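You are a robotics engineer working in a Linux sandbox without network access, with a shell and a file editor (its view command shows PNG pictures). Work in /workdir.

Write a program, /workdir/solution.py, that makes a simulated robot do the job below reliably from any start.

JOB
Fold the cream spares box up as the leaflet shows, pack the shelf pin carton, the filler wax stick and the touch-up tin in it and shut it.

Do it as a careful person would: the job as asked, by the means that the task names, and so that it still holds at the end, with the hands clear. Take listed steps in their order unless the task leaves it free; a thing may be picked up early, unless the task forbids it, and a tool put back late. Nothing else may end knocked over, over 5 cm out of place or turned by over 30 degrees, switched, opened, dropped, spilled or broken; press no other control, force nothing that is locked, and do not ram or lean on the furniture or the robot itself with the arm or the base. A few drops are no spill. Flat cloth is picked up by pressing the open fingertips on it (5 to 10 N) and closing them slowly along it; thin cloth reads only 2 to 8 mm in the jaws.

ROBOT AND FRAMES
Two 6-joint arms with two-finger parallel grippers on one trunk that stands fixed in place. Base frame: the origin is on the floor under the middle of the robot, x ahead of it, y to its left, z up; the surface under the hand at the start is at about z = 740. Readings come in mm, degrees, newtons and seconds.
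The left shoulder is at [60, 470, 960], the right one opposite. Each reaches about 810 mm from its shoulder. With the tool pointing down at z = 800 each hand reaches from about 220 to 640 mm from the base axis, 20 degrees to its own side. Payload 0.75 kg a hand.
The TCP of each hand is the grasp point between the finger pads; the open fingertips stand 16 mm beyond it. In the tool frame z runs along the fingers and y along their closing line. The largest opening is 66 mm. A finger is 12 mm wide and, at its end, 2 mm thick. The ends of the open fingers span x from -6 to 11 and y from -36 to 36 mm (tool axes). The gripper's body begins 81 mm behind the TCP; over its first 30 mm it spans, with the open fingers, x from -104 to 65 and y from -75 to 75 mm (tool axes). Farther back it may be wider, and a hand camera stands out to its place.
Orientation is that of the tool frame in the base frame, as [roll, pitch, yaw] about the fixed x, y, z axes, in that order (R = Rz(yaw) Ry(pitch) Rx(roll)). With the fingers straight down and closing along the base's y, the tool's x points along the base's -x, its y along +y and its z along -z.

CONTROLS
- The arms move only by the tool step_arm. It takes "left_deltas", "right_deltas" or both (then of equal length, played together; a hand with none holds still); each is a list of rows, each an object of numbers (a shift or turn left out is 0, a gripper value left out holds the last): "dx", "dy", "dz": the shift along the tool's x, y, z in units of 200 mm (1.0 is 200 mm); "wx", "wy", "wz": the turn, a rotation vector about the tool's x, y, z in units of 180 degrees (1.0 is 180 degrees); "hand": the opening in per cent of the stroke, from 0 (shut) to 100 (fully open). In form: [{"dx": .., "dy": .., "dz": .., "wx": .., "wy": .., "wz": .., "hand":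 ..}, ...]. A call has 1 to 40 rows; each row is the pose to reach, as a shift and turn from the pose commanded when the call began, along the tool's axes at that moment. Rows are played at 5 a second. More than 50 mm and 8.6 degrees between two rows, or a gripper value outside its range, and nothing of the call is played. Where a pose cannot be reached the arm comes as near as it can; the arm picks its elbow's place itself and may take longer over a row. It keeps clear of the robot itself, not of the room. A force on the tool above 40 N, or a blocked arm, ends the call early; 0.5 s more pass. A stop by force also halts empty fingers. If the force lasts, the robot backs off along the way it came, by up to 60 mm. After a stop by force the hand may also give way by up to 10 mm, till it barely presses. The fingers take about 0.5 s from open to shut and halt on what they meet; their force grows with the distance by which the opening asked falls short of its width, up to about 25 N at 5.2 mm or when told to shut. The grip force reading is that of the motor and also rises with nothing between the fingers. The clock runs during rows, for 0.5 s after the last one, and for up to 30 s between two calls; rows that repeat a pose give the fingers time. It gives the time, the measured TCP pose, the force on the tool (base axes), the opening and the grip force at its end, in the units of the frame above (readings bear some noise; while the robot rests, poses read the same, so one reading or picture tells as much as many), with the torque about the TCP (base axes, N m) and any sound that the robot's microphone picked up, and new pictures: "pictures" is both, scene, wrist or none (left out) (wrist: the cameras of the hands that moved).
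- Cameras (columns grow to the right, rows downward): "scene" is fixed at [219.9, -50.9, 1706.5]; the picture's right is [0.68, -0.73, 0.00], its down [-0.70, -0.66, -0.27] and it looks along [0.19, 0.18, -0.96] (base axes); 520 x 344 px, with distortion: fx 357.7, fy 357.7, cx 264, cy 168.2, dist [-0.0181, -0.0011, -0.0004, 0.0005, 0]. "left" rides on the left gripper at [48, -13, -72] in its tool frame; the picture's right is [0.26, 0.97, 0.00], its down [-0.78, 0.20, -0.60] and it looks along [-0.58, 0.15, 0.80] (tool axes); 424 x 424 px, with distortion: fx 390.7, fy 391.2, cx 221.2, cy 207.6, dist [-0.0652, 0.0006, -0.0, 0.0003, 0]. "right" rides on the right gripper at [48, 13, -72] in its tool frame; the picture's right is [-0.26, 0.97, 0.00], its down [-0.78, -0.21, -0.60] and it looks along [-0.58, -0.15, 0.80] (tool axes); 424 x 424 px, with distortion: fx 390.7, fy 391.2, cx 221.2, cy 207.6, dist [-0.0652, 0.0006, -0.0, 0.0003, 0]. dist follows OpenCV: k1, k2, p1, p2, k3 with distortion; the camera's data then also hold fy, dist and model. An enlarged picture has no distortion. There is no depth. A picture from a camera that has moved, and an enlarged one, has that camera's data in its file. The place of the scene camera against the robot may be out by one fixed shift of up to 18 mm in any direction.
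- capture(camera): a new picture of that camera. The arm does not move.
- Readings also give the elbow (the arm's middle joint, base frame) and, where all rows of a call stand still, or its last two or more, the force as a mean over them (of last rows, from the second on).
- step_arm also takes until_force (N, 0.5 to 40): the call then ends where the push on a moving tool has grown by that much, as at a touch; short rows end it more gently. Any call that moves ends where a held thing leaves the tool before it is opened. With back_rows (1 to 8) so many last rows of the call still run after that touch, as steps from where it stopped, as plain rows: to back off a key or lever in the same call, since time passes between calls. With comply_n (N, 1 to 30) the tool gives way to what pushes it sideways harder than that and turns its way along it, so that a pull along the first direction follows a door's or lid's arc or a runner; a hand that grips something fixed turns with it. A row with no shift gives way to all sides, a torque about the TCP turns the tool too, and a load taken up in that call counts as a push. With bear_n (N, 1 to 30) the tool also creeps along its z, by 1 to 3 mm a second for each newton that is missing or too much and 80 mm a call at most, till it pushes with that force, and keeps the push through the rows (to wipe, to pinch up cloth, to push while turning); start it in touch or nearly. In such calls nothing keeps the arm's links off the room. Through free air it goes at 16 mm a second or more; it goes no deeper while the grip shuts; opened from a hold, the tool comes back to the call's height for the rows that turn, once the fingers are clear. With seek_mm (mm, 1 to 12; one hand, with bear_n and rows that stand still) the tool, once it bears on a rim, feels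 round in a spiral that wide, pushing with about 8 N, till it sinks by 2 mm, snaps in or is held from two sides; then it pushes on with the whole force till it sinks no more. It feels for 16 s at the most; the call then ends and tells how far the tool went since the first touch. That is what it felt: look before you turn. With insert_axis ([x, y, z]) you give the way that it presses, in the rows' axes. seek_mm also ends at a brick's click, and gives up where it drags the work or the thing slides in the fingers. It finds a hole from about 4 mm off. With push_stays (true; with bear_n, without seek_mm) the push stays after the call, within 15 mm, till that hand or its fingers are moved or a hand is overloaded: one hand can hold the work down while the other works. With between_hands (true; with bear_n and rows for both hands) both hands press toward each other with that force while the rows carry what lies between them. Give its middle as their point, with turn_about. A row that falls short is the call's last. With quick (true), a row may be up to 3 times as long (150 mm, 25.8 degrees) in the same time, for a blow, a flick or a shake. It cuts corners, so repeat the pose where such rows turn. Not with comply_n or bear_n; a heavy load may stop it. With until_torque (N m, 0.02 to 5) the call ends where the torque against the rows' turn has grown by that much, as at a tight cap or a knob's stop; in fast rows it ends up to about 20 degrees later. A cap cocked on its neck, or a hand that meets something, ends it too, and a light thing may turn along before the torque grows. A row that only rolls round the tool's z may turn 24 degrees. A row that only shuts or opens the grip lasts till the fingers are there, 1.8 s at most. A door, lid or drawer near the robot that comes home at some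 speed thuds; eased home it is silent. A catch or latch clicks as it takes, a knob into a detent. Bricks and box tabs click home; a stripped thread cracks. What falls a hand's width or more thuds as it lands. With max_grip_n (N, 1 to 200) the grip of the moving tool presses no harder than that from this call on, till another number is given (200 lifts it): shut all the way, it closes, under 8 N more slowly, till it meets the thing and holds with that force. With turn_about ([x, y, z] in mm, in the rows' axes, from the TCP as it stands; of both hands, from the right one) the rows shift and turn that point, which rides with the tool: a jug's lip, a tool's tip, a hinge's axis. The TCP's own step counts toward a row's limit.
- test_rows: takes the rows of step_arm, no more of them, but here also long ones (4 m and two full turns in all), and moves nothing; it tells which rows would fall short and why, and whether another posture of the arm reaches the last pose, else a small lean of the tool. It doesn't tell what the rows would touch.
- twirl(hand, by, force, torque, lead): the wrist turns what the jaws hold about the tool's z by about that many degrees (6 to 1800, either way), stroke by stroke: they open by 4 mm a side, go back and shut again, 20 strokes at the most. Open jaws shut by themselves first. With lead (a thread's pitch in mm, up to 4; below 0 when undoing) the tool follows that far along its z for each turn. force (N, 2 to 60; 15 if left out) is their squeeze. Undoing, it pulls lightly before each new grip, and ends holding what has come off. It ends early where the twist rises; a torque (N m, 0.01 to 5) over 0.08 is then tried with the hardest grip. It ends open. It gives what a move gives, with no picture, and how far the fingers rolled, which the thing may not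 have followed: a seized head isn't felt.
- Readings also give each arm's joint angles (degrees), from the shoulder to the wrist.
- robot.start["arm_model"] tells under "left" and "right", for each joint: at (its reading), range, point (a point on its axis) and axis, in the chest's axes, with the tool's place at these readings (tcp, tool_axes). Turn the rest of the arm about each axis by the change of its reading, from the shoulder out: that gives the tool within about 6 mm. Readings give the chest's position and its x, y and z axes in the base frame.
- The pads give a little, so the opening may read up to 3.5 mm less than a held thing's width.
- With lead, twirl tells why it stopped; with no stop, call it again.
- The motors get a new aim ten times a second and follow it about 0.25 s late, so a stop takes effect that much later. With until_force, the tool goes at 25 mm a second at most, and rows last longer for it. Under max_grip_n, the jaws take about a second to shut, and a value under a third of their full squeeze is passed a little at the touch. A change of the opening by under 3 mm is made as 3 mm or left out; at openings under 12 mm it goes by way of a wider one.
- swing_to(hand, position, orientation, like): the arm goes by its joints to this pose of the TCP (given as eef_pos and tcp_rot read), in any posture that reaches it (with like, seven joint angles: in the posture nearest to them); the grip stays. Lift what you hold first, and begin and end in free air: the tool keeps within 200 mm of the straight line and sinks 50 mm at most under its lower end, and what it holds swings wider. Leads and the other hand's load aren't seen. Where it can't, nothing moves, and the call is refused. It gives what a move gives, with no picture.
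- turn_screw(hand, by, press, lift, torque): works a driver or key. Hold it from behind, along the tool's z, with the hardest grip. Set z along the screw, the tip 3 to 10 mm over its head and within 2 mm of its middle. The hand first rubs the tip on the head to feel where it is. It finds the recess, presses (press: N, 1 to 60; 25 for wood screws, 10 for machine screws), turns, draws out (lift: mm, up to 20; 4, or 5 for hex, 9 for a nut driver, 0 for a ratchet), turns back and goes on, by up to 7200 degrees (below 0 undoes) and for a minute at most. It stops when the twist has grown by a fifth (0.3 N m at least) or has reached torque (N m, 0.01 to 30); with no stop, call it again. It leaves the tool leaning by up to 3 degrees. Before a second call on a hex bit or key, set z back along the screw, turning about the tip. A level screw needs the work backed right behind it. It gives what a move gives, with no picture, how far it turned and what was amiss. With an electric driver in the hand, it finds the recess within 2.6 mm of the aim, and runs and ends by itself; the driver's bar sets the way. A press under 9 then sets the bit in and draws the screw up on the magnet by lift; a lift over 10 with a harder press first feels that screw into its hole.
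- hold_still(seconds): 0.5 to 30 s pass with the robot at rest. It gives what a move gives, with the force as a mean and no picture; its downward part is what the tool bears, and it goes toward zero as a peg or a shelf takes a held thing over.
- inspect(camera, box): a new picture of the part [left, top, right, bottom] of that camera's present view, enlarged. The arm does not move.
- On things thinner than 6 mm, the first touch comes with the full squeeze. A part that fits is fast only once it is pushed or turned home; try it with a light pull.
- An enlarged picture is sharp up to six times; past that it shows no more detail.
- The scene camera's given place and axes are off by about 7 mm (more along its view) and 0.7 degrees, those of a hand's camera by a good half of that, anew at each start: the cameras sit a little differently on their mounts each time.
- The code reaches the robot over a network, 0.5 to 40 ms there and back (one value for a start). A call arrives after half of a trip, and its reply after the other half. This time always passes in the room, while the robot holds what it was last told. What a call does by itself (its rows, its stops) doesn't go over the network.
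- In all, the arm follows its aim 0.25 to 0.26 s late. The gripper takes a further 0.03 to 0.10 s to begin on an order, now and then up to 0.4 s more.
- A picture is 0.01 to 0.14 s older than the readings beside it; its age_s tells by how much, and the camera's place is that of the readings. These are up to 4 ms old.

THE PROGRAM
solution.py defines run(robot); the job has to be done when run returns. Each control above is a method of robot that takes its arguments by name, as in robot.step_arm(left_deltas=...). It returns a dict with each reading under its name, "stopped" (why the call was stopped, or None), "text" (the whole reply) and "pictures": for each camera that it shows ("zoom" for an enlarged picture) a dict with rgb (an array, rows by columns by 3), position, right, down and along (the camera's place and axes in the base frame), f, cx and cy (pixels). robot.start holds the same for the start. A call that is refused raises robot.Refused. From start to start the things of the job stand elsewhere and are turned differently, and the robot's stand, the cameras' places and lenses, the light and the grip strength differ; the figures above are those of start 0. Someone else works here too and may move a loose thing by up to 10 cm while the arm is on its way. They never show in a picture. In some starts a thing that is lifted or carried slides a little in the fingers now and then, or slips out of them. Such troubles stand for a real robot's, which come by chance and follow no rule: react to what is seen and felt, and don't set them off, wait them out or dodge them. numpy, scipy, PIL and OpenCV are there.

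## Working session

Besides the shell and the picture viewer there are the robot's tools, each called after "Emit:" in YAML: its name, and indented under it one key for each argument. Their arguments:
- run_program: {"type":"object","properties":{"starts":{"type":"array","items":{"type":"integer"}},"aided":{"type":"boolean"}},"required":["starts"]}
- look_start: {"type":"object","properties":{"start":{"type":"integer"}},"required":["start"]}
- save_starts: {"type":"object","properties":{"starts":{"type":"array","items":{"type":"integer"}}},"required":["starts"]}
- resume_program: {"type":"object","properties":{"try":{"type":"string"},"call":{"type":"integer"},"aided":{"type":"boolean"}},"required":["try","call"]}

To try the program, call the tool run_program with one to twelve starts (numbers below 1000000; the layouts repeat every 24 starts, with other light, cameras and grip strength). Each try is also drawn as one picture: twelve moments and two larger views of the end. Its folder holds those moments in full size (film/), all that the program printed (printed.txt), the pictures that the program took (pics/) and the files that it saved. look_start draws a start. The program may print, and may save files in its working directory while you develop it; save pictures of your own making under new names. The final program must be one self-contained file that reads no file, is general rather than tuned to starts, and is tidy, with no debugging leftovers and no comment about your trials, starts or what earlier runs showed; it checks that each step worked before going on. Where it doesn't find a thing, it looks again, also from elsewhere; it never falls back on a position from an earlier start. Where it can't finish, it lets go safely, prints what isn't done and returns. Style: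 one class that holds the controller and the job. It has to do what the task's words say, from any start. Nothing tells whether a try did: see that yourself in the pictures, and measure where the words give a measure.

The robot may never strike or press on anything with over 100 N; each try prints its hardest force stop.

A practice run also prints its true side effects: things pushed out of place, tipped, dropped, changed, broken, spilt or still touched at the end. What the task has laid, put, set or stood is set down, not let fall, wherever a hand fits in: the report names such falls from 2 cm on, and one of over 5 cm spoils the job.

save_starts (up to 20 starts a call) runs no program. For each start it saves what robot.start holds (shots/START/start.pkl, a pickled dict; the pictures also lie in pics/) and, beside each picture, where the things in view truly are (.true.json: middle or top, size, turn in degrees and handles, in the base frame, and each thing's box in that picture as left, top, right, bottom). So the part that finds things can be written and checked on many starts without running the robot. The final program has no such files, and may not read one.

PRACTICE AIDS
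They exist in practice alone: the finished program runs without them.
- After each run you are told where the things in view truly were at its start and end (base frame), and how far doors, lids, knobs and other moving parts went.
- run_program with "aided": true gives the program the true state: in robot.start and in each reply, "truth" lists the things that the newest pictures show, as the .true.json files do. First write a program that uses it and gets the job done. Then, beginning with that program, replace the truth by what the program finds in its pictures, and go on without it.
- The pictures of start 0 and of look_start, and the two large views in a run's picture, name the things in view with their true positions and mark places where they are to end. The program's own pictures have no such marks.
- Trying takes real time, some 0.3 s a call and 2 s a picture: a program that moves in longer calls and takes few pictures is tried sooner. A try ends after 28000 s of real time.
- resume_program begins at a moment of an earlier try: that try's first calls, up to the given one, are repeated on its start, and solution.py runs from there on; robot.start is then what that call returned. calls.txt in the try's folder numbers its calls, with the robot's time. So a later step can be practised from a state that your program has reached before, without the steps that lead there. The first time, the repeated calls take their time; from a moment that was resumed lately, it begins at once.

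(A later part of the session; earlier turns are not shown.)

Emit:
run_program:
  starts: [11,15,16,17,18,21,23,1,19,22,29,33]
  aided: true

```text
start 11: the program ran to its end; ended at 1435 s after 973 calls; force stops 0; side effects: none; picture: runs/059_start11/film.png
truly, at the start (base frame, mm): cream spares box middle [324.0, -60.0, 741.0], turned -121.0 degrees; shelf pin carton middle [341.0, 224.0, 749.0], turned 48.0 degrees; cream spares box inside top [327.0, -62.0, 743.0], turned -121.0 degrees; filler wax stick middle [536.0, 196.0, 748.0], turned -148.0 degrees; touch-up tin middle [240.0, -386.0, 750.0], turned -81.0 degrees; cream spares box left front ear middle [311.0, 80.0, 741.0], turned to -0.0 degrees (shut 90.0, open 0.0); cream spares box left wall top middle [405.0, 76.0, 741.0], turned to 0.0 degrees (shut 90.0, open 0.0); cream spares box left inner wall middle [422.0, 104.0, 741.0], turned to 0.0 degrees (shut 90.0, open 0.0); cream spares box left outer wall middle [387.0, 47.0, 741.0], turned to -0.0 degrees (shut 90.0, open 0.0); cream spares box right back ear middle [337.0, -200.0, 741.0], turned to 0.0 degrees (shut 90.0, open 0.0); cream spares box right outer wall middle [260.0, -166.0, 741.0], turned to -0.0 degrees (shut 90.0, open 0.0); cream spares box right wall top middle [243.0, -195.0, 741.0], turned to 0.0 degrees (shut 90.0, open 0.0); cream spares box front wall middle [251.0, -17.0, 741.0], turned to 0.0 degrees (shut 90.0, open 0.0); cream spares box back wall middle [396.0, -103.0, 741.0], turned to -0.0 degrees (shut 90.0, open 0.0); cream spares box left back ear middle [453.0, -5.0, 741.0], turned to 0.0 degrees (shut 90.0, open 0.0); cream spares box right inner wall middle [226.0, -224.0,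 741.0], turned to 0.0 degrees (shut 90.0, open 0.0)
truly, at the end (base frame, mm): cream spares box middle [354.0, 5.0, 741.0], turned -94.0 degrees; cream spares box left wall top middle [360.0, 95.0, 803.0], turned to 87.8 degrees (shut 90.0, open 0.0); cream spares box right wall top middle [347.0, -85.0, 803.0], turned to 89.1 degrees (shut 90.0, open 0.0); cream spares box left outer wall middle [360.0, 98.0, 772.0], turned to 89.5 degrees (shut 90.0, open 0.0); cream spares box left inner wall middle [359.0, 91.0, 773.0], turned to 91.5 degrees (shut 90.0, open 0.0); cream spares box left lid wing middle [360.0, 86.0, 778.0], turned to 91.8 degrees (shut 90.0, open 0.0); cream spares box right outer wall middle [347.0, -89.0, 772.0], turned to 89.6 degrees (shut 90.0, open 0.0); cream spares box right inner wall middle [348.0, -82.0, 773.0], turned to 90.2 degrees (shut 90.0, open 0.0); cream spares box right lid wing middle [349.0, -77.0, 778.0], turned to 91.7 degrees (shut 90.0, open 0.0); cream spares box lid middle [354.0, 5.0, 800.0], turned to 91.5 degrees (shut 90.0, open 0.0); cream spares box front wall middle [299.0, 8.0, 772.0], turned to 89.3 degrees (shut 90.0, open 0.0); cream spares box tuck flap middle [302.0, 8.0, 771.0], turned to 88.1 degrees (shut 90.0, open 0.0); cream spares box back wall middle [407.0, 1.0, 772.0], turned to 91.0 degrees (shut 90.0, open 0.0); leaflet middle [688.0, -92.0, 873.0], turned -93.0 degrees
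truly, parts that move: cream spares box left front ear turns from 90 (shut) to 0 (open) degrees: -0 at the start, -27.4 to 168.2 on the way, 89.5 at the end; cream spares box left wall top turns from 90 (shut) to 0 (open) degrees: 0 at the start, 0 to 98.1 on the way, 87.8 at the end; cream spares box left inner wall turns from 90 (shut) to 0 (open) degrees: 0 at the start, 0 to 109.8 on the way, 91.5 at the end; cream spares box left outer wall turns from 90 (shut) to 0 (open) degrees: -0 at the start, -0 to 90.8 on the way, 89.5 at the end; cream spares box right back ear turns from 90 (shut) to 0 (open) degrees: 0 at the start, 0 to 172 on the way, 90 at the end; cream spares box right outer wall turns from 90 (shut) to 0 (open) degrees: -0 at the start, -0 to 90.5 on the way, 89.6 at the end; cream spares box right wall top turns from 90 (shut) to 0 (open) degrees: 0 at the start, 0 to 98.6 on the way, 89.1 at the end; cream spares box front wall turns from 90 (shut) to 0 (open) degrees: 0 at the start, 0 to 146.2 on the way, 89.3 at the end
Trouble while trying to move aside the filler wax stick: the thing slipped out of the fingers
The box is folded, packed and shut.

start 15: the program ran to its end; ended at 1384 s after 956 calls; force stops 0; side effects: none; picture: runs/059_start15/film.png
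truly, at the start (base frame, mm): cream spares box middle [328.0, -24.0, 741.0], turned -96.0 degrees; shelf pin carton middle [366.0, 278.0, 749.0], turned -131.0 degrees; cream spares box inside top [332.0, -24.0, 743.0], turned -96.0 degrees; filler wax stick middle [473.0, 204.0, 748.0], turned 13.0 degrees; touch-up tin middle [400.0, -280.0, 750.0], turned -66.0 degrees; cream spares box right outer wall middle [315.0, -147.0, 741.0], turned to -0.0 degrees (shut 90.0, open 0.0); cream spares box right wall top middle [312.0, -181.0, 741.0], turned to 0.0 degrees (shut 90.0, open 0.0); cream spares box right back ear middle [399.0, -145.0, 741.0], turned to 0.0 degrees (shut 90.0, open 0.0); cream spares box right inner wall middle [309.0, -214.0, 741.0], turned to 0.0 degrees (shut 90.0, open 0.0); cream spares box right front ear middle [234.0, -129.0, 741.0], turned to -0.0 degrees (shut 90.0, open 0.0); cream spares box back wall middle [412.0, -32.0, 741.0], turned to -0.0 degrees (shut 90.0, open 0.0); cream spares box front wall middle [244.0, -15.0, 741.0], turned to -0.0 degrees (shut 90.0, open 0.0); cream spares box left inner wall middle [347.0, 166.0, 741.0], turned to 0.0 degrees (shut 90.0, open 0.0); cream spares box left wall top middle [344.0, 133.0, 741.0], turned to 0.0 degrees (shut 90.0, open 0.0); cream spares box right lid wing middle [484.0, -144.0, 741.0], turned to 0.0 degrees (shut 90.0, open 0.0); cream spares box left outer wall middle [340.0, 100.0, 741.0], turned to -0.0 degrees (shut 90.0, open 0.0)
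truly, at the end (base frame, mm): cream spares box middle [344.0, 5.0, 742.0], turned -93.0 degrees; cream spares box left wall top middle [348.0, 95.0, 803.0], turned to 83.8 degrees (shut 90.0, open 0.0); cream spares box right wall top middle [340.0, -85.0, 802.0], turned to 94.9 degrees (shut 90.0, open 0.0); cream spares box left outer wall middle [349.0, 98.0, 772.0], turned to 89.6 degrees (shut 90.0, open 0.0); cream spares box left inner wall middle [348.0, 91.0, 773.0], turned to 95.5 degrees (shut 90.0, open 0.0); cream spares box left lid wing middle [349.0, 86.0, 778.0], turned to 91.5 degrees (shut 90.0, open 0.0); cream spares box left front ear middle [318.0, 96.0, 771.0], turned to 89.5 degrees (shut 90.0, open 0.0); cream spares box right outer wall middle [340.0, -89.0, 772.0], turned to 89.6 degrees (shut 90.0, open 0.0); cream spares box right lid wing middle [341.0, -77.0, 778.0], turned to 90.4 degrees (shut 90.0, open 0.0); cream spares box right inner wall middle [340.0, -82.0, 772.0], turned to 85.5 degrees (shut 90.0, open 0.0); cream spares box lid middle [344.0, 5.0, 800.0], turned to 91.5 degrees (shut 90.0, open 0.0); cream spares box back wall middle [397.0, 2.0, 772.0], turned to 91.1 degrees (shut 90.0, open 0.0); cream spares box tuck flap middle [293.0, 7.0, 771.0], turned to 88.1 degrees (shut 90.0, open 0.0); cream spares box front wall middle [290.0, 7.0, 772.0], turned to 89.3 degrees (shut 90.0, open 0.0)
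truly, parts that move: cream spares box right outer wall turns from 90 (shut) to 0 (open) degrees: -0 at the start, -0 to 90.4 on the way, 89.6 at the end; cream spares box right wall top turns from 90 (shut) to 0 (open) degrees: 0 at the start, 0 to 98.1 on the way, 94.9 at the end; cream spares box right back ear turns from 90 (shut) to 0 (open) degrees: 0 at the start, 0 to 172 on the way, 89.9 at the end; cream spares box right inner wall turns from 90 (shut) to 0 (open) degrees: 0 at the start, 0 to 108.9 on the way, 85.5 at the end; cream spares box right front ear turns from 90 (shut) to 0 (open) degrees: -0 at the start, -27.1 to 166.5 on the way, 89.6 at the end; cream spares box back wall turns from 90 (shut) to 0 (open) degrees: -0 at the start, -0 to 91.1 on the way, 91.1 at the end; cream spares box front wall turns from 90 (shut) to 0 (open) degrees: -0 at the start, -0 to 146.1 on the way, 89.3 at the end; cream spares box left inner wall turns from 90 (shut) to 0 (open) degrees: 0 at the start, 0 to 110 on the way, 95.5 at the end
The box is folded, packed and shut.

start 16: the program ran to its end; ended at 1303 s after 866 calls; force stops 0; side effects: none; picture: runs/059_start16/film.png
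truly, at the start (base frame, mm): cream spares box middle [379.0, 48.0, 741.0], turned -99.0 degrees; shelf pin carton middle [356.0, 321.0, 749.0], turned -143.0 degrees; cream spares box inside top [383.0, 47.0, 743.0], turned -99.0 degrees; filler wax stick middle [278.0, 464.0, 748.0], turned 107.0 degrees; touch-up tin middle [565.0, -248.0, 750.0], turned -10.0 degrees; cream spares box right front ear middle [280.0, -52.0, 741.0], turned to -0.0 degrees (shut 90.0, open 0.0); cream spares box right outer wall middle [360.0, -75.0, 741.0], turned to -0.0 degrees (shut 90.0, open 0.0); cream spares box left inner wall middle [407.0, 237.0, 741.0], turned to 0.0 degrees (shut 90.0, open 0.0); cream spares box right wall top middle [355.0, -108.0, 741.0], turned to 0.0 degrees (shut 90.0, open 0.0); cream spares box front wall middle [295.0, 60.0, 741.0], turned to 0.0 degrees (shut 90.0, open 0.0); cream spares box left wall top middle [402.0, 204.0, 741.0], turned to 0.0 degrees (shut 90.0, open 0.0); cream spares box right inner wall middle [350.0, -141.0, 741.0], turned to 0.0 degrees (shut 90.0, open 0.0); cream spares box left outer wall middle [397.0, 170.0, 741.0], turned to -0.0 degrees (shut 90.0, open 0.0); cream spares box left front ear middle [313.0, 173.0, 741.0], turned to -0.0 degrees (shut 90.0, open 0.0); cream spares box right back ear middle [444.0, -77.0, 741.0], turned to 0.0 degrees (shut 90.0, open 0.0); cream spares box left back ear middle [478.0, 148.0, 741.0], turned to 0.0 degrees (shut 90.0, open 0.0)
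truly, at the end (base frame, mm): cream spares box middle [342.0, 2.0, 741.0], turned -93.0 degrees; cream spares box left wall top middle [347.0, 92.0, 803.0], turned to 87.0 degrees (shut 90.0, open 0.0); cream spares box right wall top middle [337.0, -88.0, 803.0], turned to 87.5 degrees (shut 90.0, open 0.0); cream spares box left outer wall middle [347.0, 95.0, 772.0], turned to 89.6 degrees (shut 90.0, open 0.0); cream spares box left lid wing middle [347.0, 84.0, 778.0], turned to 89.0 degrees (shut 90.0, open 0.0); cream spares box left inner wall middle [347.0, 88.0, 773.0], turned to 92.4 degrees (shut 90.0, open 0.0); cream spares box left front ear middle [316.0, 94.0, 771.0], turned to 89.5 degrees (shut 90.0, open 0.0); cream spares box right outer wall middle [337.0, -92.0, 772.0], turned to 89.6 degrees (shut 90.0, open 0.0); cream spares box right inner wall middle [337.0, -84.0, 773.0], turned to 91.8 degrees (shut 90.0, open 0.0); cream spares box right lid wing middle [338.0, -79.0, 778.0], turned to 92.1 degrees (shut 90.0, open 0.0); cream spares box right front ear middle [306.0, -86.0, 771.0], turned to 90.0 degrees (shut 90.0, open 0.0); cream spares box lid middle [342.0, 2.0, 800.0], turned to 91.5 degrees (shut 90.0, open 0.0); cream spares box back wall middle [395.0, -1.0, 772.0], turned to 91.1 degrees (shut 90.0, open 0.0); cream spares box front wall middle [287.0, 5.0, 772.0], turned to 89.3 degrees (shut 90.0, open 0.0); cream spares box tuck flap middle [290.0, 5.0, 771.0], turned to 88.1 degrees (shut 90.0, open 0.0)
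truly, parts that move: cream spares box right front ear turns from 90 (shut) to 0 (open) degrees: -0 at the start, -24.4 to 165.8 on the way, 90 at the end; cream spares box right outer wall turns from 90 (shut) to 0 (open) degrees: -0 at the start, -0 to 90.6 on the way, 89.6 at the end; cream spares box left inner wall turns from 90 (shut) to 0 (open) degrees: 0 at the start, 0 to 107.9 on the way, 92.4 at the end; cream spares box right wall top turns from 90 (shut) to 0 (open) degrees: 0 at the start, 0 to 98.7 on the way, 87.5 at the end; cream spares box front wall turns from 90 (shut) to 0 (open) degrees: 0 at the start, 0 to 145.2 on the way, 89.3 at the end; cream spares box left wall top turns from 90 (shut) to 0 (open) degrees: 0 at the start, 0 to 93.1 on the way, 87 at the end; cream spares box right inner wall turns from 90 (shut) to 0 (open) degrees: 0 at the start, -0.1 to 109.6 on the way, 91.8 at the end; cream spares box left outer wall turns from 90 (shut) to 0 (open) degrees: -0 at the start, -0 to 91.6 on the way, 89.6 at the end
The box is folded, packed and shut.

start 17: the program ran to its end; ended at 1313 s after 883 calls; force stops 0; side effects: none; picture: runs/059_start17/film.png
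truly, at the start (base frame, mm): cream spares box middle [308.0, 145.0, 741.0], turned -68.0 degrees; shelf pin carton middle [466.0, 371.0, 749.0], turned 169.0 degrees; cream spares box inside top [312.0, 146.0, 743.0], turned -68.0 degrees; filler wax stick middle [572.0, 372.0, 748.0], turned 31.0 degrees; touch-up tin middle [354.0, -212.0, 750.0], turned 73.0 degrees; cream spares box right wall top middle [367.0, -1.0, 741.0], turned to 0.0 degrees (shut 90.0, open 0.0); cream spares box right inner wall middle [380.0, -32.0, 741.0], turned to 0.0 degrees (shut 90.0, open 0.0); cream spares box right outer wall middle [355.0, 30.0, 741.0], turned to -0.0 degrees (shut 90.0, open 0.0); cream spares box right front ear middle [274.0, 8.0, 741.0], turned to -0.0 degrees (shut 90.0, open 0.0); cream spares box right back ear middle [428.0, 71.0, 741.0], turned to 0.0 degrees (shut 90.0, open 0.0); cream spares box front wall middle [230.0, 113.0, 741.0], turned to 0.0 degrees (shut 90.0, open 0.0); cream spares box back wall middle [386.0, 177.0, 741.0], turned to -0.0 degrees (shut 90.0, open 0.0); cream spares box right lid wing middle [503.0, 111.0, 741.0], turned to 0.0 degrees (shut 90.0, open 0.0); cream spares box left lid wing middle [424.0, 305.0, 741.0], turned to 0.0 degrees (shut 90.0, open 0.0); cream spares box left back ear middle [342.0, 281.0, 741.0], turned to 0.0 degrees (shut 90.0, open 0.0); cream spares box lid middle [463.0, 208.0, 741.0], turned to -0.0 degrees (shut 90.0, open 0.0)
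truly, at the end (base frame, mm): cream spares box middle [341.0, -2.0, 741.0], turned -95.0 degrees; cream spares box left wall top middle [349.0, 88.0, 803.0], turned to 87.1 degrees (shut 90.0, open 0.0); cream spares box right wall top middle [333.0, -91.0, 803.0], turned to 88.6 degrees (shut 90.0, open 0.0); cream spares box left outer wall middle [349.0, 92.0, 772.0], turned to 89.6 degrees (shut 90.0, open 0.0); cream spares box left inner wall middle [349.0, 85.0, 773.0], turned to 92.2 degrees (shut 90.0, open 0.0); cream spares box left front ear middle [318.0, 91.0, 771.0], turned to 89.5 degrees (shut 90.0, open 0.0); cream spares box left lid wing middle [349.0, 80.0, 778.0], turned to 91.2 degrees (shut 90.0, open 0.0); cream spares box right outer wall middle [333.0, -95.0, 772.0], turned to 89.6 degrees (shut 90.0, open 0.0); cream spares box right inner wall middle [334.0, -88.0, 773.0], turned to 90.7 degrees (shut 90.0, open 0.0); cream spares box right lid wing middle [335.0, -83.0, 778.0], turned to 91.8 degrees (shut 90.0, open 0.0); cream spares box lid middle [342.0, -2.0, 800.0], turned to 91.5 degrees (shut 90.0, open 0.0); cream spares box back wall middle [394.0, -6.0, 772.0], turned to 91.1 degrees (shut 90.0, open 0.0); cream spares box front wall middle [287.0, 3.0, 772.0], turned to 89.3 degrees (shut 90.0, open 0.0); cream spares box tuck flap middle [290.0, 3.0, 771.0], turned to 88.1 degrees (shut 90.0, open 0.0)
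truly, parts that move: cream spares box right wall top turns from 90 (shut) to 0 (open) degrees: 0 at the start, 0 to 99 on the way, 88.6 at the end; cream spares box right inner wall turns from 90 (shut) to 0 (open) degrees: 0 at the start, 0 to 107 on the way, 90.7 at the end; cream spares box right outer wall turns from 90 (shut) to 0 (open) degrees: -0 at the start, -0 to 90.5 on the way, 89.6 at the end; cream spares box right front ear turns from 90 (shut) to 0 (open) degrees: -0 at the start, -27.9 to 168.2 on the way, 90 at the end; cream spares box right back ear turns from 90 (shut) to 0 (open) degrees: 0 at the start, 0 to 172 on the way, 90 at the end; cream spares box front wall turns from 90 (shut) to 0 (open) degrees: 0 at the start, 0 to 146.9 on the way, 89.3 at the end; cream spares box back wall turns from 90 (shut) to 0 (open) degrees: -0 at the start, -0 to 91.1 on the way, 91.1 at the end; cream spares box right lid wing turns from 90 (shut) to 0 (open) degrees: 0 at the start, 0 to 154.8 on the way, 91.8 at the end
The box is folded, packed and shut.

start 18: the program ran to its end; ended at 1411 s after 949 calls; force stops 0; side effects: none; picture: runs/059_start18/film.png
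truly, at the start (base frame, mm): cream spares box middle [371.0, -6.0, 741.0], turned -90.0 degrees; shelf pin carton middle [312.0, 276.0, 749.0], turned -107.0 degrees; cream spares box inside top [375.0, -6.0, 743.0], turned -90.0 degrees; filler wax stick middle [486.0, 245.0, 748.0], turned 90.0 degrees; touch-up tin middle [296.0, -285.0, 750.0], turned 113.0 degrees; cream spares box left front ear middle [288.0, 108.0, 741.0], turned to -0.0 degrees (shut 90.0, open 0.0); cream spares box left wall top middle [371.0, 152.0, 741.0], turned to 0.0 degrees (shut 90.0, open 0.0); cream spares box left outer wall middle [371.0, 118.0, 741.0], turned to -0.0 degrees (shut 90.0, open 0.0); cream spares box left inner wall middle [371.0, 185.0, 741.0], turned to 0.0 degrees (shut 90.0, open 0.0); cream spares box left back ear middle [454.0, 107.0, 741.0], turned to 0.0 degrees (shut 90.0, open 0.0); cream spares box front wall middle [286.0, -6.0, 741.0], turned to 0.0 degrees (shut 90.0, open 0.0); cream spares box right front ear middle [287.0, -119.0, 741.0], turned to -0.0 degrees (shut 90.0, open 0.0); cream spares box right outer wall middle [370.0, -130.0, 741.0], turned to -0.0 degrees (shut 90.0, open 0.0); cream spares box back wall middle [455.0, -6.0, 741.0], turned to -0.0 degrees (shut 90.0, open 0.0); cream spares box right wall top middle [370.0, -164.0, 741.0], turned to 0.0 degrees (shut 90.0, open 0.0); cream spares box left lid wing middle [539.0, 98.0, 741.0], turned to 0.0 degrees (shut 90.0, open 0.0)
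truly, at the end (base frame, mm): cream spares box middle [342.0, 6.0, 741.0], turned -91.0 degrees; cream spares box left wall top middle [343.0, 96.0, 803.0], turned to 86.6 degrees (shut 90.0, open 0.0); cream spares box right wall top middle [341.0, -84.0, 803.0], turned to 86.8 degrees (shut 90.0, open 0.0); cream spares box left outer wall middle [343.0, 100.0, 772.0], turned to 89.6 degrees (shut 90.0, open 0.0); cream spares box right outer wall middle [341.0, -87.0, 772.0], turned to 89.6 degrees (shut 90.0, open 0.0); cream spares box left inner wall middle [343.0, 93.0, 773.0], turned to 92.7 degrees (shut 90.0, open 0.0); cream spares box left lid wing middle [344.0, 87.0, 778.0], turned to 92.3 degrees (shut 90.0, open 0.0); cream spares box left front ear middle [312.0, 97.0, 771.0], turned to 89.5 degrees (shut 90.0, open 0.0); cream spares box right inner wall middle [341.0, -80.0, 773.0], turned to 92.6 degrees (shut 90.0, open 0.0); cream spares box right lid wing middle [342.0, -76.0, 778.0], turned to 90.5 degrees (shut 90.0, open 0.0); cream spares box lid middle [342.0, 6.0, 800.0], turned to 91.5 degrees (shut 90.0, open 0.0); cream spares box back wall middle [395.0, 6.0, 772.0], turned to 91.0 degrees (shut 90.0, open 0.0); cream spares box tuck flap middle [290.0, 7.0, 771.0], turned to 88.1 degrees (shut 90.0, open 0.0); cream spares box front wall middle [287.0, 7.0, 772.0], turned to 89.3 degrees (shut 90.0, open 0.0)
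truly, parts that move: cream spares box left front ear turns from 90 (shut) to 0 (open) degrees: -0 at the start, -27.7 to 168 on the way, 89.5 at the end; cream spares box left wall top turns from 90 (shut) to 0 (open) degrees: 0 at the start, 0 to 94.7 on the way, 86.6 at the end; cream spares box left outer wall turns from 90 (shut) to 0 (open) degrees: -0 at the start, -0 to 91.2 on the way, 89.6 at the end; cream spares box left inner wall turns from 90 (shut) to 0 (open) degrees: 0 at the start, 0 to 109.2 on the way, 92.7 at the end; cream spares box left back ear turns from 90 (shut) to 0 (open) degrees: 0 at the start, 0 to 172 on the way, 89.5 at the end; cream spares box front wall turns from 90 (shut) to 0 (open) degrees: 0 at the start, 0 to 146.3 on the way, 89.3 at the end; cream spares box right front ear turns from 90 (shut) to 0 (open) degrees: -0 at the start, -27.7 to 164 on the way, 90 at the end; cream spares box right outer wall turns from 90 (shut) to 0 (open) degrees: -0 at the start, -0.1 to 90.4 on the way, 89.6 at the end
The box is folded, packed and shut.

start 21: the program ran to its end; ended at 1368 s after 929 calls; force stops 0; side effects: none; picture: runs/059_start21/film.png
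truly, at the start (base frame, mm): cream spares box middle [298.0, 11.0, 741.0], turned -67.0 degrees; shelf pin carton middle [244.0, 342.0, 749.0], turned -59.0 degrees; cream spares box inside top [301.0, 13.0, 743.0], turned -67.0 degrees; filler wax stick middle [485.0, 271.0, 748.0], turned 101.0 degrees; touch-up tin middle [423.0, -237.0, 750.0], turned -69.0 degrees; cream spares box front wall middle [220.0, -22.0, 741.0], turned to 0.0 degrees (shut 90.0, open 0.0); cream spares box left lid wing middle [412.0, 172.0, 741.0], turned to 0.0 degrees (shut 90.0, open 0.0); cream spares box left back ear middle [331.0, 148.0, 741.0], turned to 0.0 degrees (shut 90.0, open 0.0); cream spares box right outer wall middle [346.0, -103.0, 741.0], turned to -0.0 degrees (shut 90.0, open 0.0); cream spares box right front ear middle [265.0, -126.0, 741.0], turned to -0.0 degrees (shut 90.0, open 0.0); cream spares box right wall top middle [359.0, -135.0, 741.0], turned to 0.0 degrees (shut 90.0, open 0.0); cream spares box back wall middle [376.0, 44.0, 741.0], turned to -0.0 degrees (shut 90.0, open 0.0); cream spares box left wall top middle [237.0, 157.0, 741.0], turned to 0.0 degrees (shut 90.0, open 0.0); cream spares box left inner wall middle [224.0, 187.0, 741.0], turned to 0.0 degrees (shut 90.0, open 0.0); cream spares box right back ear middle [418.0, -62.0, 741.0], turned to 0.0 degrees (shut 90.0, open 0.0); cream spares box left outer wall middle [250.0, 125.0, 741.0], turned to -0.0 degrees (shut 90.0, open 0.0)
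truly, at the end (base frame, mm): cream spares box middle [346.0, 4.0, 741.0], turned -94.0 degrees; cream spares box left wall top middle [353.0, 94.0, 803.0], turned to 87.3 degrees (shut 90.0, open 0.0); cream spares box right wall top middle [340.0, -86.0, 803.0], turned to 87.7 degrees (shut 90.0, open 0.0); cream spares box left outer wall middle [353.0, 97.0, 772.0], turned to 89.6 degrees (shut 90.0, open 0.0); cream spares box left lid wing middle [353.0, 86.0, 778.0], turned to 89.0 degrees (shut 90.0, open 0.0); cream spares box left inner wall middle [353.0, 90.0, 773.0], turned to 92.0 degrees (shut 90.0, open 0.0); cream spares box left front ear middle [322.0, 96.0, 771.0], turned to 89.5 degrees (shut 90.0, open 0.0); cream spares box right outer wall middle [339.0, -90.0, 772.0], turned to 89.6 degrees (shut 90.0, open 0.0); cream spares box right inner wall middle [340.0, -82.0, 773.0], turned to 91.6 degrees (shut 90.0, open 0.0); cream spares box right lid wing middle [342.0, -77.0, 778.0], turned to 92.9 degrees (shut 90.0, open 0.0); cream spares box lid middle [347.0, 4.0, 800.0], turned to 91.5 degrees (shut 90.0, open 0.0); cream spares box back wall middle [400.0, 0.0, 772.0], turned to 91.0 degrees (shut 90.0, open 0.0); cream spares box front wall middle [292.0, 8.0, 772.0], turned to 89.4 degrees (shut 90.0, open 0.0); cream spares box tuck flap middle [295.0, 7.0, 771.0], turned to 88.1 degrees (shut 90.0, open 0.0); leaflet middle [696.0, -52.0, 873.0], turned -85.0 degrees
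truly, parts that move: cream spares box front wall turns from 90 (shut) to 0 (open) degrees: 0 at the start, 0 to 146.7 on the way, 89.4 at the end; cream spares box left lid wing turns from 90 (shut) to 0 (open) degrees: 0 at the start, 0 to 155.9 on the way, 89 at the end; cream spares box left back ear turns from 90 (shut) to 0 (open) degrees: 0 at the start, 0 to 172 on the way, 89.5 at the end; cream spares box right outer wall turns from 90 (shut) to 0 (open) degrees: -0 at the start, -0 to 90.4 on the way, 89.6 at the end; cream spares box right front ear turns from 90 (shut) to 0 (open) degrees: -0 at the start, -27.9 to 168.4 on the way, 89.8 at the end; cream spares box right wall top turns from 90 (shut) to 0 (open) degrees: 0 at the start, 0 to 98 on the way, 87.7 at the end; cream spares box back wall turns from 90 (shut) to 0 (open) degrees: -0 at the start, -0 to 91.1 on the way, 91 at the end; cream spares box left wall top turns from 90 (shut) to 0 (open) degrees: 0 at the start, 0 to 90.6 on the way, 87.3 at the end
The box is folded, packed and shut.

start 23: the program ran to its end; ended at 1355 s after 920 calls; force stops 0; side effects: none; picture: runs/059_start23/film.png
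truly, at the start (base frame, mm): cream spares box middle [315.0, 25.0, 741.0], turned -122.0 degrees; shelf pin carton middle [257.0, 312.0, 749.0], turned -82.0 degrees; cream spares box inside top [319.0, 23.0, 743.0], turned -122.0 degrees; filler wax stick middle [343.0, 335.0, 748.0], turned 14.0 degrees; touch-up tin middle [301.0, -244.0, 750.0], turned 160.0 degrees; cream spares box right back ear middle [324.0, -116.0, 741.0], turned to 0.0 degrees (shut 90.0, open 0.0); cream spares box back wall middle [387.0, -21.0, 741.0], turned to -0.0 degrees (shut 90.0, open 0.0); cream spares box right outer wall middle [249.0, -80.0, 741.0], turned to -0.0 degrees (shut 90.0, open 0.0); cream spares box right lid wing middle [401.0, -153.0, 741.0], turned to 0.0 degrees (shut 90.0, open 0.0); cream spares box lid middle [456.0, -65.0, 741.0], turned to -0.0 degrees (shut 90.0, open 0.0); cream spares box right wall top middle [230.0, -108.0, 741.0], turned to 0.0 degrees (shut 90.0, open 0.0); cream spares box right inner wall middle [213.0, -136.0, 741.0], turned to 0.0 degrees (shut 90.0, open 0.0); cream spares box right front ear middle [184.0, -26.0, 741.0], turned to -0.0 degrees (shut 90.0, open 0.0); cream spares box front wall middle [244.0, 70.0, 741.0], turned to 0.0 degrees (shut 90.0, open 0.0); cream spares box left back ear middle [446.0, 76.0, 741.0], turned to 0.0 degrees (shut 90.0, open 0.0); cream spares box tuck flap middle [523.0, -108.0, 741.0], turned to -0.0 degrees (shut 90.0, open 0.0)
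truly, at the end (base frame, mm): cream spares box middle [347.0, -1.0, 741.0], turned -92.0 degrees; cream spares box left wall top middle [350.0, 89.0, 803.0], turned to 86.3 degrees (shut 90.0, open 0.0); cream spares box right wall top middle [345.0, -91.0, 803.0], turned to 87.5 degrees (shut 90.0, open 0.0); cream spares box left outer wall middle [350.0, 93.0, 772.0], turned to 89.6 degrees (shut 90.0, open 0.0); cream spares box right outer wall middle [345.0, -94.0, 772.0], turned to 89.6 degrees (shut 90.0, open 0.0); cream spares box left inner wall middle [350.0, 86.0, 773.0], turned to 93.0 degrees (shut 90.0, open 0.0); cream spares box left lid wing middle [351.0, 81.0, 778.0], turned to 90.6 degrees (shut 90.0, open 0.0); cream spares box right inner wall middle [345.0, -87.0, 773.0], turned to 91.8 degrees (shut 90.0, open 0.0); cream spares box right lid wing middle [346.0, -83.0, 778.0], turned to 90.8 degrees (shut 90.0, open 0.0); cream spares box lid middle [348.0, -1.0, 800.0], turned to 91.5 degrees (shut 90.0, open 0.0); cream spares box back wall middle [401.0, -2.0, 772.0], turned to 91.1 degrees (shut 90.0, open 0.0); cream spares box tuck flap middle [296.0, 1.0, 771.0], turned to 88.1 degrees (shut 90.0, open 0.0); cream spares box front wall middle [293.0, 1.0, 772.0], turned to 89.4 degrees (shut 90.0, open 0.0)
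truly, parts that move: cream spares box right back ear turns from 90 (shut) to 0 (open) degrees: 0 at the start, -0.1 to 172 on the way, 89.7 at the end; cream spares box back wall turns from 90 (shut) to 0 (open) degrees: -0 at the start, -0 to 91.1 on the way, 91.1 at the end; cream spares box right outer wall turns from 90 (shut) to 0 (open) degrees: -0 at the start, -0 to 90.4 on the way, 89.6 at the end; cream spares box right lid wing turns from 90 (shut) to 0 (open) degrees: 0 at the start, 0 to 153 on the way, 90.8 at the end; cream spares box lid turns from 90 (shut) to 0 (open) degrees: -0 at the start, -1.2 to 91.5 on the way, 91.5 at the end; cream spares box right wall top turns from 90 (shut) to 0 (open) degrees: 0 at the start, 0 to 98.7 on the way, 87.5 at the end; cream spares box right inner wall turns from 90 (shut) to 0 (open) degrees: 0 at the start, -0.1 to 107.9 on the way, 91.8 at the end; cream spares box right front ear turns from 90 (shut) to 0 (open) degrees: -0 at the start, -25.2 to 166.5 on the way, 89.7 at the end
The box is folded, packed and shut.

start 1: the program ran to its end; ended at 1384 s after 942 calls; force stops 0; side effects: none; picture: runs/059_start1/film.png
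truly, at the start (base frame, mm): cream spares box middle [375.0, 33.0, 741.0], turned -123.0 degrees; shelf pin carton middle [594.0, 129.0, 749.0], turned 63.0 degrees; cream spares box inside top [379.0, 31.0, 743.0], turned -123.0 degrees; filler wax stick middle [305.0, 233.0, 748.0], turned 97.0 degrees; touch-up tin middle [497.0, -361.0, 750.0], turned 95.0 degrees; cream spares box right outer wall middle [307.0, -71.0, 741.0], turned to -0.0 degrees (shut 90.0, open 0.0); cream spares box right wall top middle [289.0, -99.0, 741.0], turned to 0.0 degrees (shut 90.0, open 0.0); cream spares box right inner wall middle [271.0, -127.0, 741.0], turned to 0.0 degrees (shut 90.0, open 0.0); cream spares box right back ear middle [383.0, -108.0, 741.0], turned to 0.0 degrees (shut 90.0, open 0.0); cream spares box left front ear middle [368.0, 174.0, 741.0], turned to -0.0 degrees (shut 90.0, open 0.0); cream spares box front wall middle [305.0, 79.0, 741.0], turned to 0.0 degrees (shut 90.0, open 0.0); cream spares box back wall middle [446.0, -13.0, 741.0], turned to -0.0 degrees (shut 90.0, open 0.0); cream spares box left outer wall middle [443.0, 137.0, 741.0], turned to -0.0 degrees (shut 90.0, open 0.0); cream spares box left wall top middle [462.0, 165.0, 741.0], turned to 0.0 degrees (shut 90.0, open 0.0); cream spares box right lid wing middle [459.0, -146.0, 741.0], turned to 0.0 degrees (shut 90.0, open 0.0); cream spares box left inner wall middle [480.0, 193.0, 741.0], turned to 0.0 degrees (shut 90.0, open 0.0)
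truly, at the end (base frame, mm): cream spares box middle [344.0, 6.0, 741.0], turned -93.0 degrees; cream spares box left wall top middle [348.0, 96.0, 803.0], turned to 87.5 degrees (shut 90.0, open 0.0); cream spares box right wall top middle [340.0, -84.0, 803.0], turned to 87.7 degrees (shut 90.0, open 0.0); cream spares box left outer wall middle [348.0, 99.0, 772.0], turned to 89.5 degrees (shut 90.0, open 0.0); cream spares box left inner wall middle [348.0, 92.0, 773.0], turned to 91.8 degrees (shut 90.0, open 0.0); cream spares box left lid wing middle [349.0, 87.0, 778.0], turned to 92.1 degrees (shut 90.0, open 0.0); cream spares box left front ear middle [318.0, 97.0, 771.0], turned to 89.5 degrees (shut 90.0, open 0.0); cream spares box right outer wall middle [340.0, -88.0, 772.0], turned to 89.6 degrees (shut 90.0, open 0.0); cream spares box right inner wall middle [340.0, -80.0, 773.0], turned to 91.6 degrees (shut 90.0, open 0.0); cream spares box right lid wing middle [342.0, -75.0, 778.0], turned to 91.7 degrees (shut 90.0, open 0.0); cream spares box right front ear middle [310.0, -83.0, 771.0], turned to 90.0 degrees (shut 90.0, open 0.0); cream spares box lid middle [345.0, 6.0, 800.0], turned to 91.5 degrees (shut 90.0, open 0.0); cream spares box back wall middle [397.0, 3.0, 772.0], turned to 91.1 degrees (shut 90.0, open 0.0); cream spares box front wall middle [290.0, 8.0, 772.0], turned to 89.3 degrees (shut 90.0, open 0.0); cream spares box tuck flap middle [293.0, 8.0, 771.0], turned to 88.1 degrees (shut 90.0, open 0.0)
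truly, parts that move: cream spares box right outer wall turns from 90 (shut) to 0 (open) degrees: -0 at the start, -0 to 90.5 on the way, 89.6 at the end; cream spares box right wall top turns from 90 (shut) to 0 (open) degrees: 0 at the start, 0 to 98.6 on the way, 87.7 at the end; cream spares box right inner wall turns from 90 (shut) to 0 (open) degrees: 0 at the start, 0 to 108.1 on the way, 91.6 at the end; cream spares box right back ear turns from 90 (shut) to 0 (open) degrees: 0 at the start, -0.1 to 172 on the way, 90 at the end; cream spares box left front ear turns from 90 (shut) to 0 (open) degrees: -0 at the start, -26.6 to 170.3 on the way, 89.5 at the end; cream spares box front wall turns from 90 (shut) to 0 (open) degrees: 0 at the start, 0 to 146 on the way, 89.3 at the end; cream spares box back wall turns from 90 (shut) to 0 (open) degrees: -0 at the start, -0 to 91.1 on the way, 91.1 at the end; cream spares box left outer wall turns from 90 (shut) to 0 (open) degrees: -0 at the start, -0.1 to 91.1 on the way, 89.5 at the end
The box is folded, packed and shut.

start 19: the program ran to its end; ended at 1493 s after 1034 calls; force stops 0; side effects: none; picture: runs/059_start19/film.png
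truly, at the start (base frame, mm): cream spares box middle [351.0, -137.0, 741.0], turned -94.0 degrees; shelf pin carton middle [322.0, 257.0, 749.0], turned 22.0 degrees; cream spares box inside top [355.0, -137.0, 743.0], turned -94.0 degrees; filler wax stick middle [484.0, 173.0, 748.0], turned 98.0 degrees; touch-up tin middle [396.0, -415.0, 750.0], turned 165.0 degrees; cream spares box left inner wall middle [365.0, 53.0, 741.0], turned to 0.0 degrees (shut 90.0, open 0.0); cream spares box left wall top middle [363.0, 20.0, 741.0], turned to 0.0 degrees (shut 90.0, open 0.0); cream spares box left outer wall middle [360.0, -13.0, 741.0], turned to -0.0 degrees (shut 90.0, open 0.0); cream spares box left front ear middle [277.0, -18.0, 741.0], turned to -0.0 degrees (shut 90.0, open 0.0); cream spares box left back ear middle [442.0, -30.0, 741.0], turned to 0.0 degrees (shut 90.0, open 0.0); cream spares box right outer wall middle [342.0, -261.0, 741.0], turned to -0.0 degrees (shut 90.0, open 0.0); cream spares box right wall top middle [339.0, -295.0, 741.0], turned to 0.0 degrees (shut 90.0, open 0.0); cream spares box right back ear middle [425.0, -257.0, 741.0], turned to 0.0 degrees (shut 90.0, open 0.0); cream spares box right inner wall middle [336.0, -328.0, 741.0], turned to 0.0 degrees (shut 90.0, open 0.0); cream spares box right front ear middle [259.0, -244.0, 741.0], turned to -0.0 degrees (shut 90.0, open 0.0); cream spares box right lid wing middle [510.0, -254.0, 741.0], turned to 0.0 degrees (shut 90.0, open 0.0)
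truly, at the end (base frame, mm): cream spares box middle [336.0, 6.0, 742.0], turned -94.0 degrees; cream spares box left wall top middle [343.0, 96.0, 803.0], turned to 87.1 degrees (shut 90.0, open 0.0); cream spares box right wall top middle [329.0, -84.0, 802.0], turned to 94.9 degrees (shut 90.0, open 0.0); cream spares box left outer wall middle [343.0, 99.0, 772.0], turned to 89.6 degrees (shut 90.0, open 0.0); cream spares box left inner wall middle [342.0, 92.0, 773.0], turned to 92.2 degrees (shut 90.0, open 0.0); cream spares box left lid wing middle [343.0, 87.0, 778.0], turned to 91.5 degrees (shut 90.0, open 0.0); cream spares box left front ear middle [312.0, 98.0, 771.0], turned to 89.5 degrees (shut 90.0, open 0.0); cream spares box right outer wall middle [329.0, -87.0, 772.0], turned to 89.6 degrees (shut 90.0, open 0.0); cream spares box right inner wall middle [329.0, -81.0, 772.0], turned to 85.4 degrees (shut 90.0, open 0.0); cream spares box right lid wing middle [331.0, -75.0, 778.0], turned to 92.4 degrees (shut 90.0, open 0.0); cream spares box lid middle [336.0, 6.0, 800.0], turned to 91.5 degrees (shut 90.0, open 0.0); cream spares box back wall middle [389.0, 2.0, 772.0], turned to 91.1 degrees (shut 90.0, open 0.0); cream spares box front wall middle [282.0, 10.0, 772.0], turned to 89.4 degrees (shut 90.0, open 0.0); cream spares box tuck flap middle [285.0, 10.0, 771.0], turned to 88.1 degrees (shut 90.0, open 0.0); leaflet middle [754.0, -173.0, 873.0], turned -83.0 degrees
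truly, parts that move: cream spares box left inner wall turns from 90 (shut) to 0 (open) degrees: 0 at the start, 0 to 109.2 on the way, 92.2 at the end; cream spares box left wall top turns from 90 (shut) to 0 (open) degrees: 0 at the start, 0 to 93.6 on the way, 87.1 at the end; cream spares box left outer wall turns from 90 (shut) to 0 (open) degrees: -0 at the start, -1 to 91.5 on the way, 89.6 at the end; cream spares box left front ear turns from 90 (shut) to 0 (open) degrees: -0 at the start, -27.9 to 172 on the way, 89.5 at the end; cream spares box left back ear turns from 90 (shut) to 0 (open) degrees: 0 at the start, 0 to 172 on the way, 89.5 at the end; cream spares box right outer wall turns from 90 (shut) to 0 (open) degrees: -0 at the start, -0 to 90.5 on the way, 89.6 at the end; cream spares box right wall top turns from 90 (shut) to 0 (open) degrees: 0 at the start, 0 to 98.6 on the way, 94.9 at the end; cream spares box right back ear turns from 90 (shut) to 0 (open) degrees: 0 at the start, -0.1 to 172 on the way, 89.6 at the end
The box is folded, packed and shut.

start 22: the program ran to its end; ended at 1327 s after 893 calls; force stops 0; side effects: none; picture: runs/059_start22/film.png
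truly, at the start (base frame, mm): cream spares box middle [301.0, -66.0, 741.0], turned -113.0 degrees; shelf pin carton middle [512.0, 86.0, 749.0], turned 69.0 degrees; cream spares box inside top [305.0, -68.0, 743.0], turned -113.0 degrees; filler wax stick middle [438.0, 330.0, 748.0], turned -161.0 degrees; touch-up tin middle [255.0, -349.0, 750.0], turned -15.0 degrees; cream spares box left inner wall middle [375.0, 110.0, 741.0], turned to 0.0 degrees (shut 90.0, open 0.0); cream spares box left wall top middle [362.0, 79.0, 741.0], turned to 0.0 degrees (shut 90.0, open 0.0); cream spares box left outer wall middle [349.0, 48.0, 741.0], turned to -0.0 degrees (shut 90.0, open 0.0); cream spares box left front ear middle [269.0, 71.0, 741.0], turned to -0.0 degrees (shut 90.0, open 0.0); cream spares box right back ear middle [334.0, -203.0, 741.0], turned to 0.0 degrees (shut 90.0, open 0.0); cream spares box right lid wing middle [416.0, -228.0, 741.0], turned to 0.0 degrees (shut 90.0, open 0.0); cream spares box back wall middle [379.0, -99.0, 741.0], turned to -0.0 degrees (shut 90.0, open 0.0); cream spares box lid middle [456.0, -131.0, 741.0], turned to -0.0 degrees (shut 90.0, open 0.0); cream spares box right outer wall middle [253.0, -181.0, 741.0], turned to -0.0 degrees (shut 90.0, open 0.0); cream spares box left back ear middle [422.0, 6.0, 741.0], turned to 0.0 degrees (shut 90.0, open 0.0); cream spares box right wall top middle [240.0, -212.0, 741.0], turned to 0.0 degrees (shut 90.0, open 0.0)
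truly, at the end (base frame, mm): cream spares box left wall top middle [343.0, 91.0, 803.0], turned to 86.9 degrees (shut 90.0, open 0.0); cream spares box right wall top middle [337.0, -89.0, 803.0], turned to 87.5 degrees (shut 90.0, open 0.0); cream spares box left outer wall middle [343.0, 95.0, 772.0], turned to 89.6 degrees (shut 90.0, open 0.0); cream spares box right outer wall middle [337.0, -92.0, 772.0], turned to 89.6 degrees (shut 90.0, open 0.0); cream spares box left inner wall middle [342.0, 87.0, 773.0], turned to 92.4 degrees (shut 90.0, open 0.0); cream spares box left lid wing middle [343.0, 82.0, 778.0], turned to 91.4 degrees (shut 90.0, open 0.0); cream spares box left front ear middle [312.0, 92.0, 771.0], turned to 89.5 degrees (shut 90.0, open 0.0); cream spares box right inner wall middle [337.0, -85.0, 773.0], turned to 91.9 degrees (shut 90.0, open 0.0); cream spares box right lid wing middle [338.0, -80.0, 778.0], turned to 91.8 degrees (shut 90.0, open 0.0); cream spares box right front ear middle [306.0, -88.0, 771.0], turned to 90.0 degrees (shut 90.0, open 0.0); cream spares box lid middle [340.0, 1.0, 800.0], turned to 91.5 degrees (shut 90.0, open 0.0); cream spares box back wall middle [393.0, -1.0, 772.0], turned to 91.1 degrees (shut 90.0, open 0.0); cream spares box front wall middle [285.0, 3.0, 772.0], turned to 89.3 degrees (shut 90.0, open 0.0); cream spares box tuck flap middle [288.0, 3.0, 771.0], turned to 88.1 degrees (shut 90.0, open 0.0)
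truly, parts that move: cream spares box left inner wall turns from 90 (shut) to 0 (open) degrees: 0 at the start, 0 to 109.7 on the way, 92.4 at the end; cream spares box left wall top turns from 90 (shut) to 0 (open) degrees: 0 at the start, 0 to 93.8 on the way, 86.9 at the end; cream spares box left outer wall turns from 90 (shut) to 0 (open) degrees: -0 at the start, -0 to 91.1 on the way, 89.6 at the end; cream spares box left front ear turns from 90 (shut) to 0 (open) degrees: -0 at the start, -23.3 to 167 on the way, 89.5 at the end; cream spares box right back ear turns from 90 (shut) to 0 (open) degrees: 0 at the start, -0.1 to 172 on the way, 90.1 at the end; cream spares box right lid wing turns from 90 (shut) to 0 (open) degrees: 0 at the start, 0 to 154.6 on the way, 91.8 at the end; cream spares box back wall turns from 90 (shut) to 0 (open) degrees: -0 at the start, -0 to 91.1 on the way, 91.1 at the end; cream spares box lid turns from 90 (shut) to 0 (open) degrees: -0 at the start, -1.3 to 91.5 on the way, 91.5 at the end
The box is folded, packed and shut.

start 29: the program ran to its end; ended at 1386 s after 908 calls; force stops 0; side effects: none; picture: runs/059_start29/film.png
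truly, at the start (base frame, mm): cream spares box middle [311.0, 2.0, 741.0], turned -81.0 degrees; shelf pin carton middle [371.0, 314.0, 749.0], turned -5.0 degrees; cream spares box inside top [315.0, 3.0, 743.0], turned -81.0 degrees; filler wax stick middle [212.0, 380.0, 748.0], turned 9.0 degrees; cream spares box left inner wall middle [282.0, 191.0, 741.0], turned to 0.0 degrees (shut 90.0, open 0.0); cream spares box left back ear middle [376.0, 127.0, 741.0], turned to 0.0 degrees (shut 90.0, open 0.0); cream spares box left wall top middle [287.0, 159.0, 741.0], turned to 0.0 degrees (shut 90.0, open 0.0); cream spares box left lid wing middle [461.0, 131.0, 741.0], turned to 0.0 degrees (shut 90.0, open 0.0); cream spares box left outer wall middle [292.0, 125.0, 741.0], turned to -0.0 degrees (shut 90.0, open 0.0); cream spares box right front ear middle [246.0, -122.0, 741.0], turned to -0.0 degrees (shut 90.0, open 0.0); cream spares box front wall middle [228.0, -10.0, 741.0], turned to 0.0 degrees (shut 90.0, open 0.0); cream spares box right outer wall middle [330.0, -120.0, 741.0], turned to -0.0 degrees (shut 90.0, open 0.0); cream spares box right wall top middle [335.0, -154.0, 741.0], turned to 0.0 degrees (shut 90.0, open 0.0); cream spares box right back ear middle [410.0, -97.0, 741.0], turned to 0.0 degrees (shut 90.0, open 0.0); cream spares box right inner wall middle [340.0, -186.0, 741.0], turned to 0.0 degrees (shut 90.0, open 0.0); cream spares box back wall middle [395.0, 15.0, 741.0], turned to -0.0 degrees (shut 90.0, open 0.0)
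truly, at the end (base frame, mm): cream spares box middle [349.0, 5.0, 741.0], turned -93.0 degrees; cream spares box left wall top middle [354.0, 95.0, 803.0], turned to 87.2 degrees (shut 90.0, open 0.0); cream spares box right wall top middle [345.0, -85.0, 803.0], turned to 87.5 degrees (shut 90.0, open 0.0); cream spares box left outer wall middle [354.0, 98.0, 772.0], turned to 89.6 degrees (shut 90.0, open 0.0); cream spares box left inner wall middle [354.0, 91.0, 773.0], turned to 92.1 degrees (shut 90.0, open 0.0); cream spares box left lid wing middle [355.0, 86.0, 778.0], turned to 92.3 degrees (shut 90.0, open 0.0); cream spares box right outer wall middle [345.0, -89.0, 772.0], turned to 89.6 degrees (shut 90.0, open 0.0); cream spares box right inner wall middle [345.0, -82.0, 773.0], turned to 91.8 degrees (shut 90.0, open 0.0); cream spares box right lid wing middle [346.0, -76.0, 778.0], turned to 92.9 degrees (shut 90.0, open 0.0); cream spares box lid middle [350.0, 5.0, 800.0], turned to 91.5 degrees (shut 90.0, open 0.0); cream spares box back wall middle [403.0, 2.0, 772.0], turned to 91.1 degrees (shut 90.0, open 0.0); cream spares box front wall middle [295.0, 7.0, 772.0], turned to 89.3 degrees (shut 90.0, open 0.0); cream spares box tuck flap middle [298.0, 7.0, 771.0], turned to 88.1 degrees (shut 90.0, open 0.0)
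truly, parts that move: cream spares box left inner wall turns from 90 (shut) to 0 (open) degrees: 0 at the start, 0 to 109.8 on the way, 92.1 at the end; cream spares box left back ear turns from 90 (shut) to 0 (open) degrees: 0 at the start, 0 to 172 on the way, 89.5 at the end; cream spares box left wall top turns from 90 (shut) to 0 (open) degrees: 0 at the start, 0 to 95.1 on the way, 87.2 at the end; cream spares box left lid wing turns from 90 (shut) to 0 (open) degrees: 0 at the start, 0 to 155.6 on the way, 92.3 at the end; cream spares box left outer wall turns from 90 (shut) to 0 (open) degrees: -0 at the start, -0 to 91.1 on the way, 89.6 at the end; cream spares box right front ear turns from 90 (shut) to 0 (open) degrees: -0 at the start, -26.1 to 166.1 on the way, 90 at the end; cream spares box front wall turns from 90 (shut) to 0 (open) degrees: 0 at the start, 0 to 145.8 on the way, 89.3 at the end; cream spares box right outer wall turns from 90 (shut) to 0 (open) degrees: -0 at the start, -0 to 90.6 on the way, 89.6 at the end
The box is folded, packed and shut.

start 33: the program ran to its end; ended at 1381 s after 954 calls; force stops 0; side effects: none; picture: runs/059_start33/film.png
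truly, at the start (base frame, mm): cream spares box middle [229.0, 44.0, 741.0], turned -95.0 degrees; shelf pin carton middle [328.0, 294.0, 749.0], turned 118.0 degrees; cream spares box inside top [233.0, 44.0, 743.0], turned -95.0 degrees; filler wax stick middle [424.0, 280.0, 748.0], turned 172.0 degrees; touch-up tin middle [448.0, -238.0, 750.0], turned -93.0 degrees; cream spares box right back ear middle [301.0, -77.0, 741.0], turned to 0.0 degrees (shut 90.0, open 0.0); cream spares box right outer wall middle [217.0, -79.0, 741.0], turned to -0.0 degrees (shut 90.0, open 0.0); cream spares box right wall top middle [214.0, -113.0, 741.0], turned to 0.0 degrees (shut 90.0, open 0.0); cream spares box right inner wall middle [211.0, -146.0, 741.0], turned to 0.0 degrees (shut 90.0, open 0.0); cream spares box right lid wing middle [386.0, -75.0, 741.0], turned to 0.0 degrees (shut 90.0, open 0.0); cream spares box left inner wall middle [247.0, 235.0, 741.0], turned to 0.0 degrees (shut 90.0, open 0.0); cream spares box back wall middle [313.0, 36.0, 741.0], turned to -0.0 degrees (shut 90.0, open 0.0); cream spares box left wall top middle [243.0, 201.0, 741.0], turned to 0.0 degrees (shut 90.0, open 0.0); cream spares box left back ear middle [322.0, 150.0, 741.0], turned to 0.0 degrees (shut 90.0, open 0.0); cream spares box left outer wall middle [240.0, 168.0, 741.0], turned to -0.0 degrees (shut 90.0, open 0.0); cream spares box lid middle [395.0, 29.0, 741.0], turned to -0.0 degrees (shut 90.0, open 0.0)
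truly, at the end (base frame, mm): cream spares box left wall top middle [356.0, 95.0, 803.0], turned to 86.5 degrees (shut 90.0, open 0.0); cream spares box right wall top middle [348.0, -85.0, 803.0], turned to 87.2 degrees (shut 90.0, open 0.0); cream spares box left outer wall middle [356.0, 99.0, 772.0], turned to 89.6 degrees (shut 90.0, open 0.0); cream spares box left lid wing middle [356.0, 87.0, 778.0], turned to 89.4 degrees (shut 90.0, open 0.0); cream spares box left inner wall middle [355.0, 92.0, 773.0], turned to 92.9 degrees (shut 90.0, open 0.0); cream spares box left front ear middle [325.0, 97.0, 771.0], turned to 89.5 degrees (shut 90.0, open 0.0); cream spares box right outer wall middle [347.0, -88.0, 772.0], turned to 89.6 degrees (shut 90.0, open 0.0); cream spares box right inner wall middle [348.0, -81.0, 773.0], turned to 92.1 degrees (shut 90.0, open 0.0); cream spares box right lid wing middle [349.0, -76.0, 778.0], turned to 92.3 degrees (shut 90.0, open 0.0); cream spares box right front ear middle [317.0, -83.0, 771.0], turned to 90.0 degrees (shut 90.0, open 0.0); cream spares box lid middle [352.0, 5.0, 800.0], turned to 91.5 degrees (shut 90.0, open 0.0); cream spares box back wall middle [405.0, 3.0, 772.0], turned to 91.0 degrees (shut 90.0, open 0.0); cream spares box front wall middle [297.0, 8.0, 772.0], turned to 89.3 degrees (shut 90.0, open 0.0); cream spares box tuck flap middle [300.0, 8.0, 771.0], turned to 88.1 degrees (shut 90.0, open 0.0); leaflet middle [669.0, 110.0, 873.0], turned -81.0 degrees
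truly, parts that move: cream spares box right back ear turns from 90 (shut) to 0 (open) degrees: 0 at the start, -0.1 to 172 on the way, 90 at the end; cream spares box right outer wall turns from 90 (shut) to 0 (open) degrees: -0 at the start, -0.1 to 90.4 on the way, 89.6 at the end; cream spares box right wall top turns from 90 (shut) to 0 (open) degrees: 0 at the start, 0 to 97.9 on the way, 87.2 at the end; cream spares box right inner wall turns from 90 (shut) to 0 (open) degrees: 0 at the start, 0 to 109 on the way, 92.1 at the end; cream spares box right lid wing turns from 90 (shut) to 0 (open) degrees: 0 at the start, 0 to 157.7 on the way, 92.3 at the end; cream spares box left inner wall turns from 90 (shut) to 0 (open) degrees: 0 at the start, 0 to 109.7 on the way, 92.9 at the end; cream spares box back wall turns from 90 (shut) to 0 (open) degrees: -0 at the start, -0 to 91.1 on the way, 91 at the end; cream spares box left wall top turns from 90 (shut) to 0 (open) degrees: 0 at the start, 0 to 90.4 on the way, 86.5 at the end
The box is folded, packed and shut.
```

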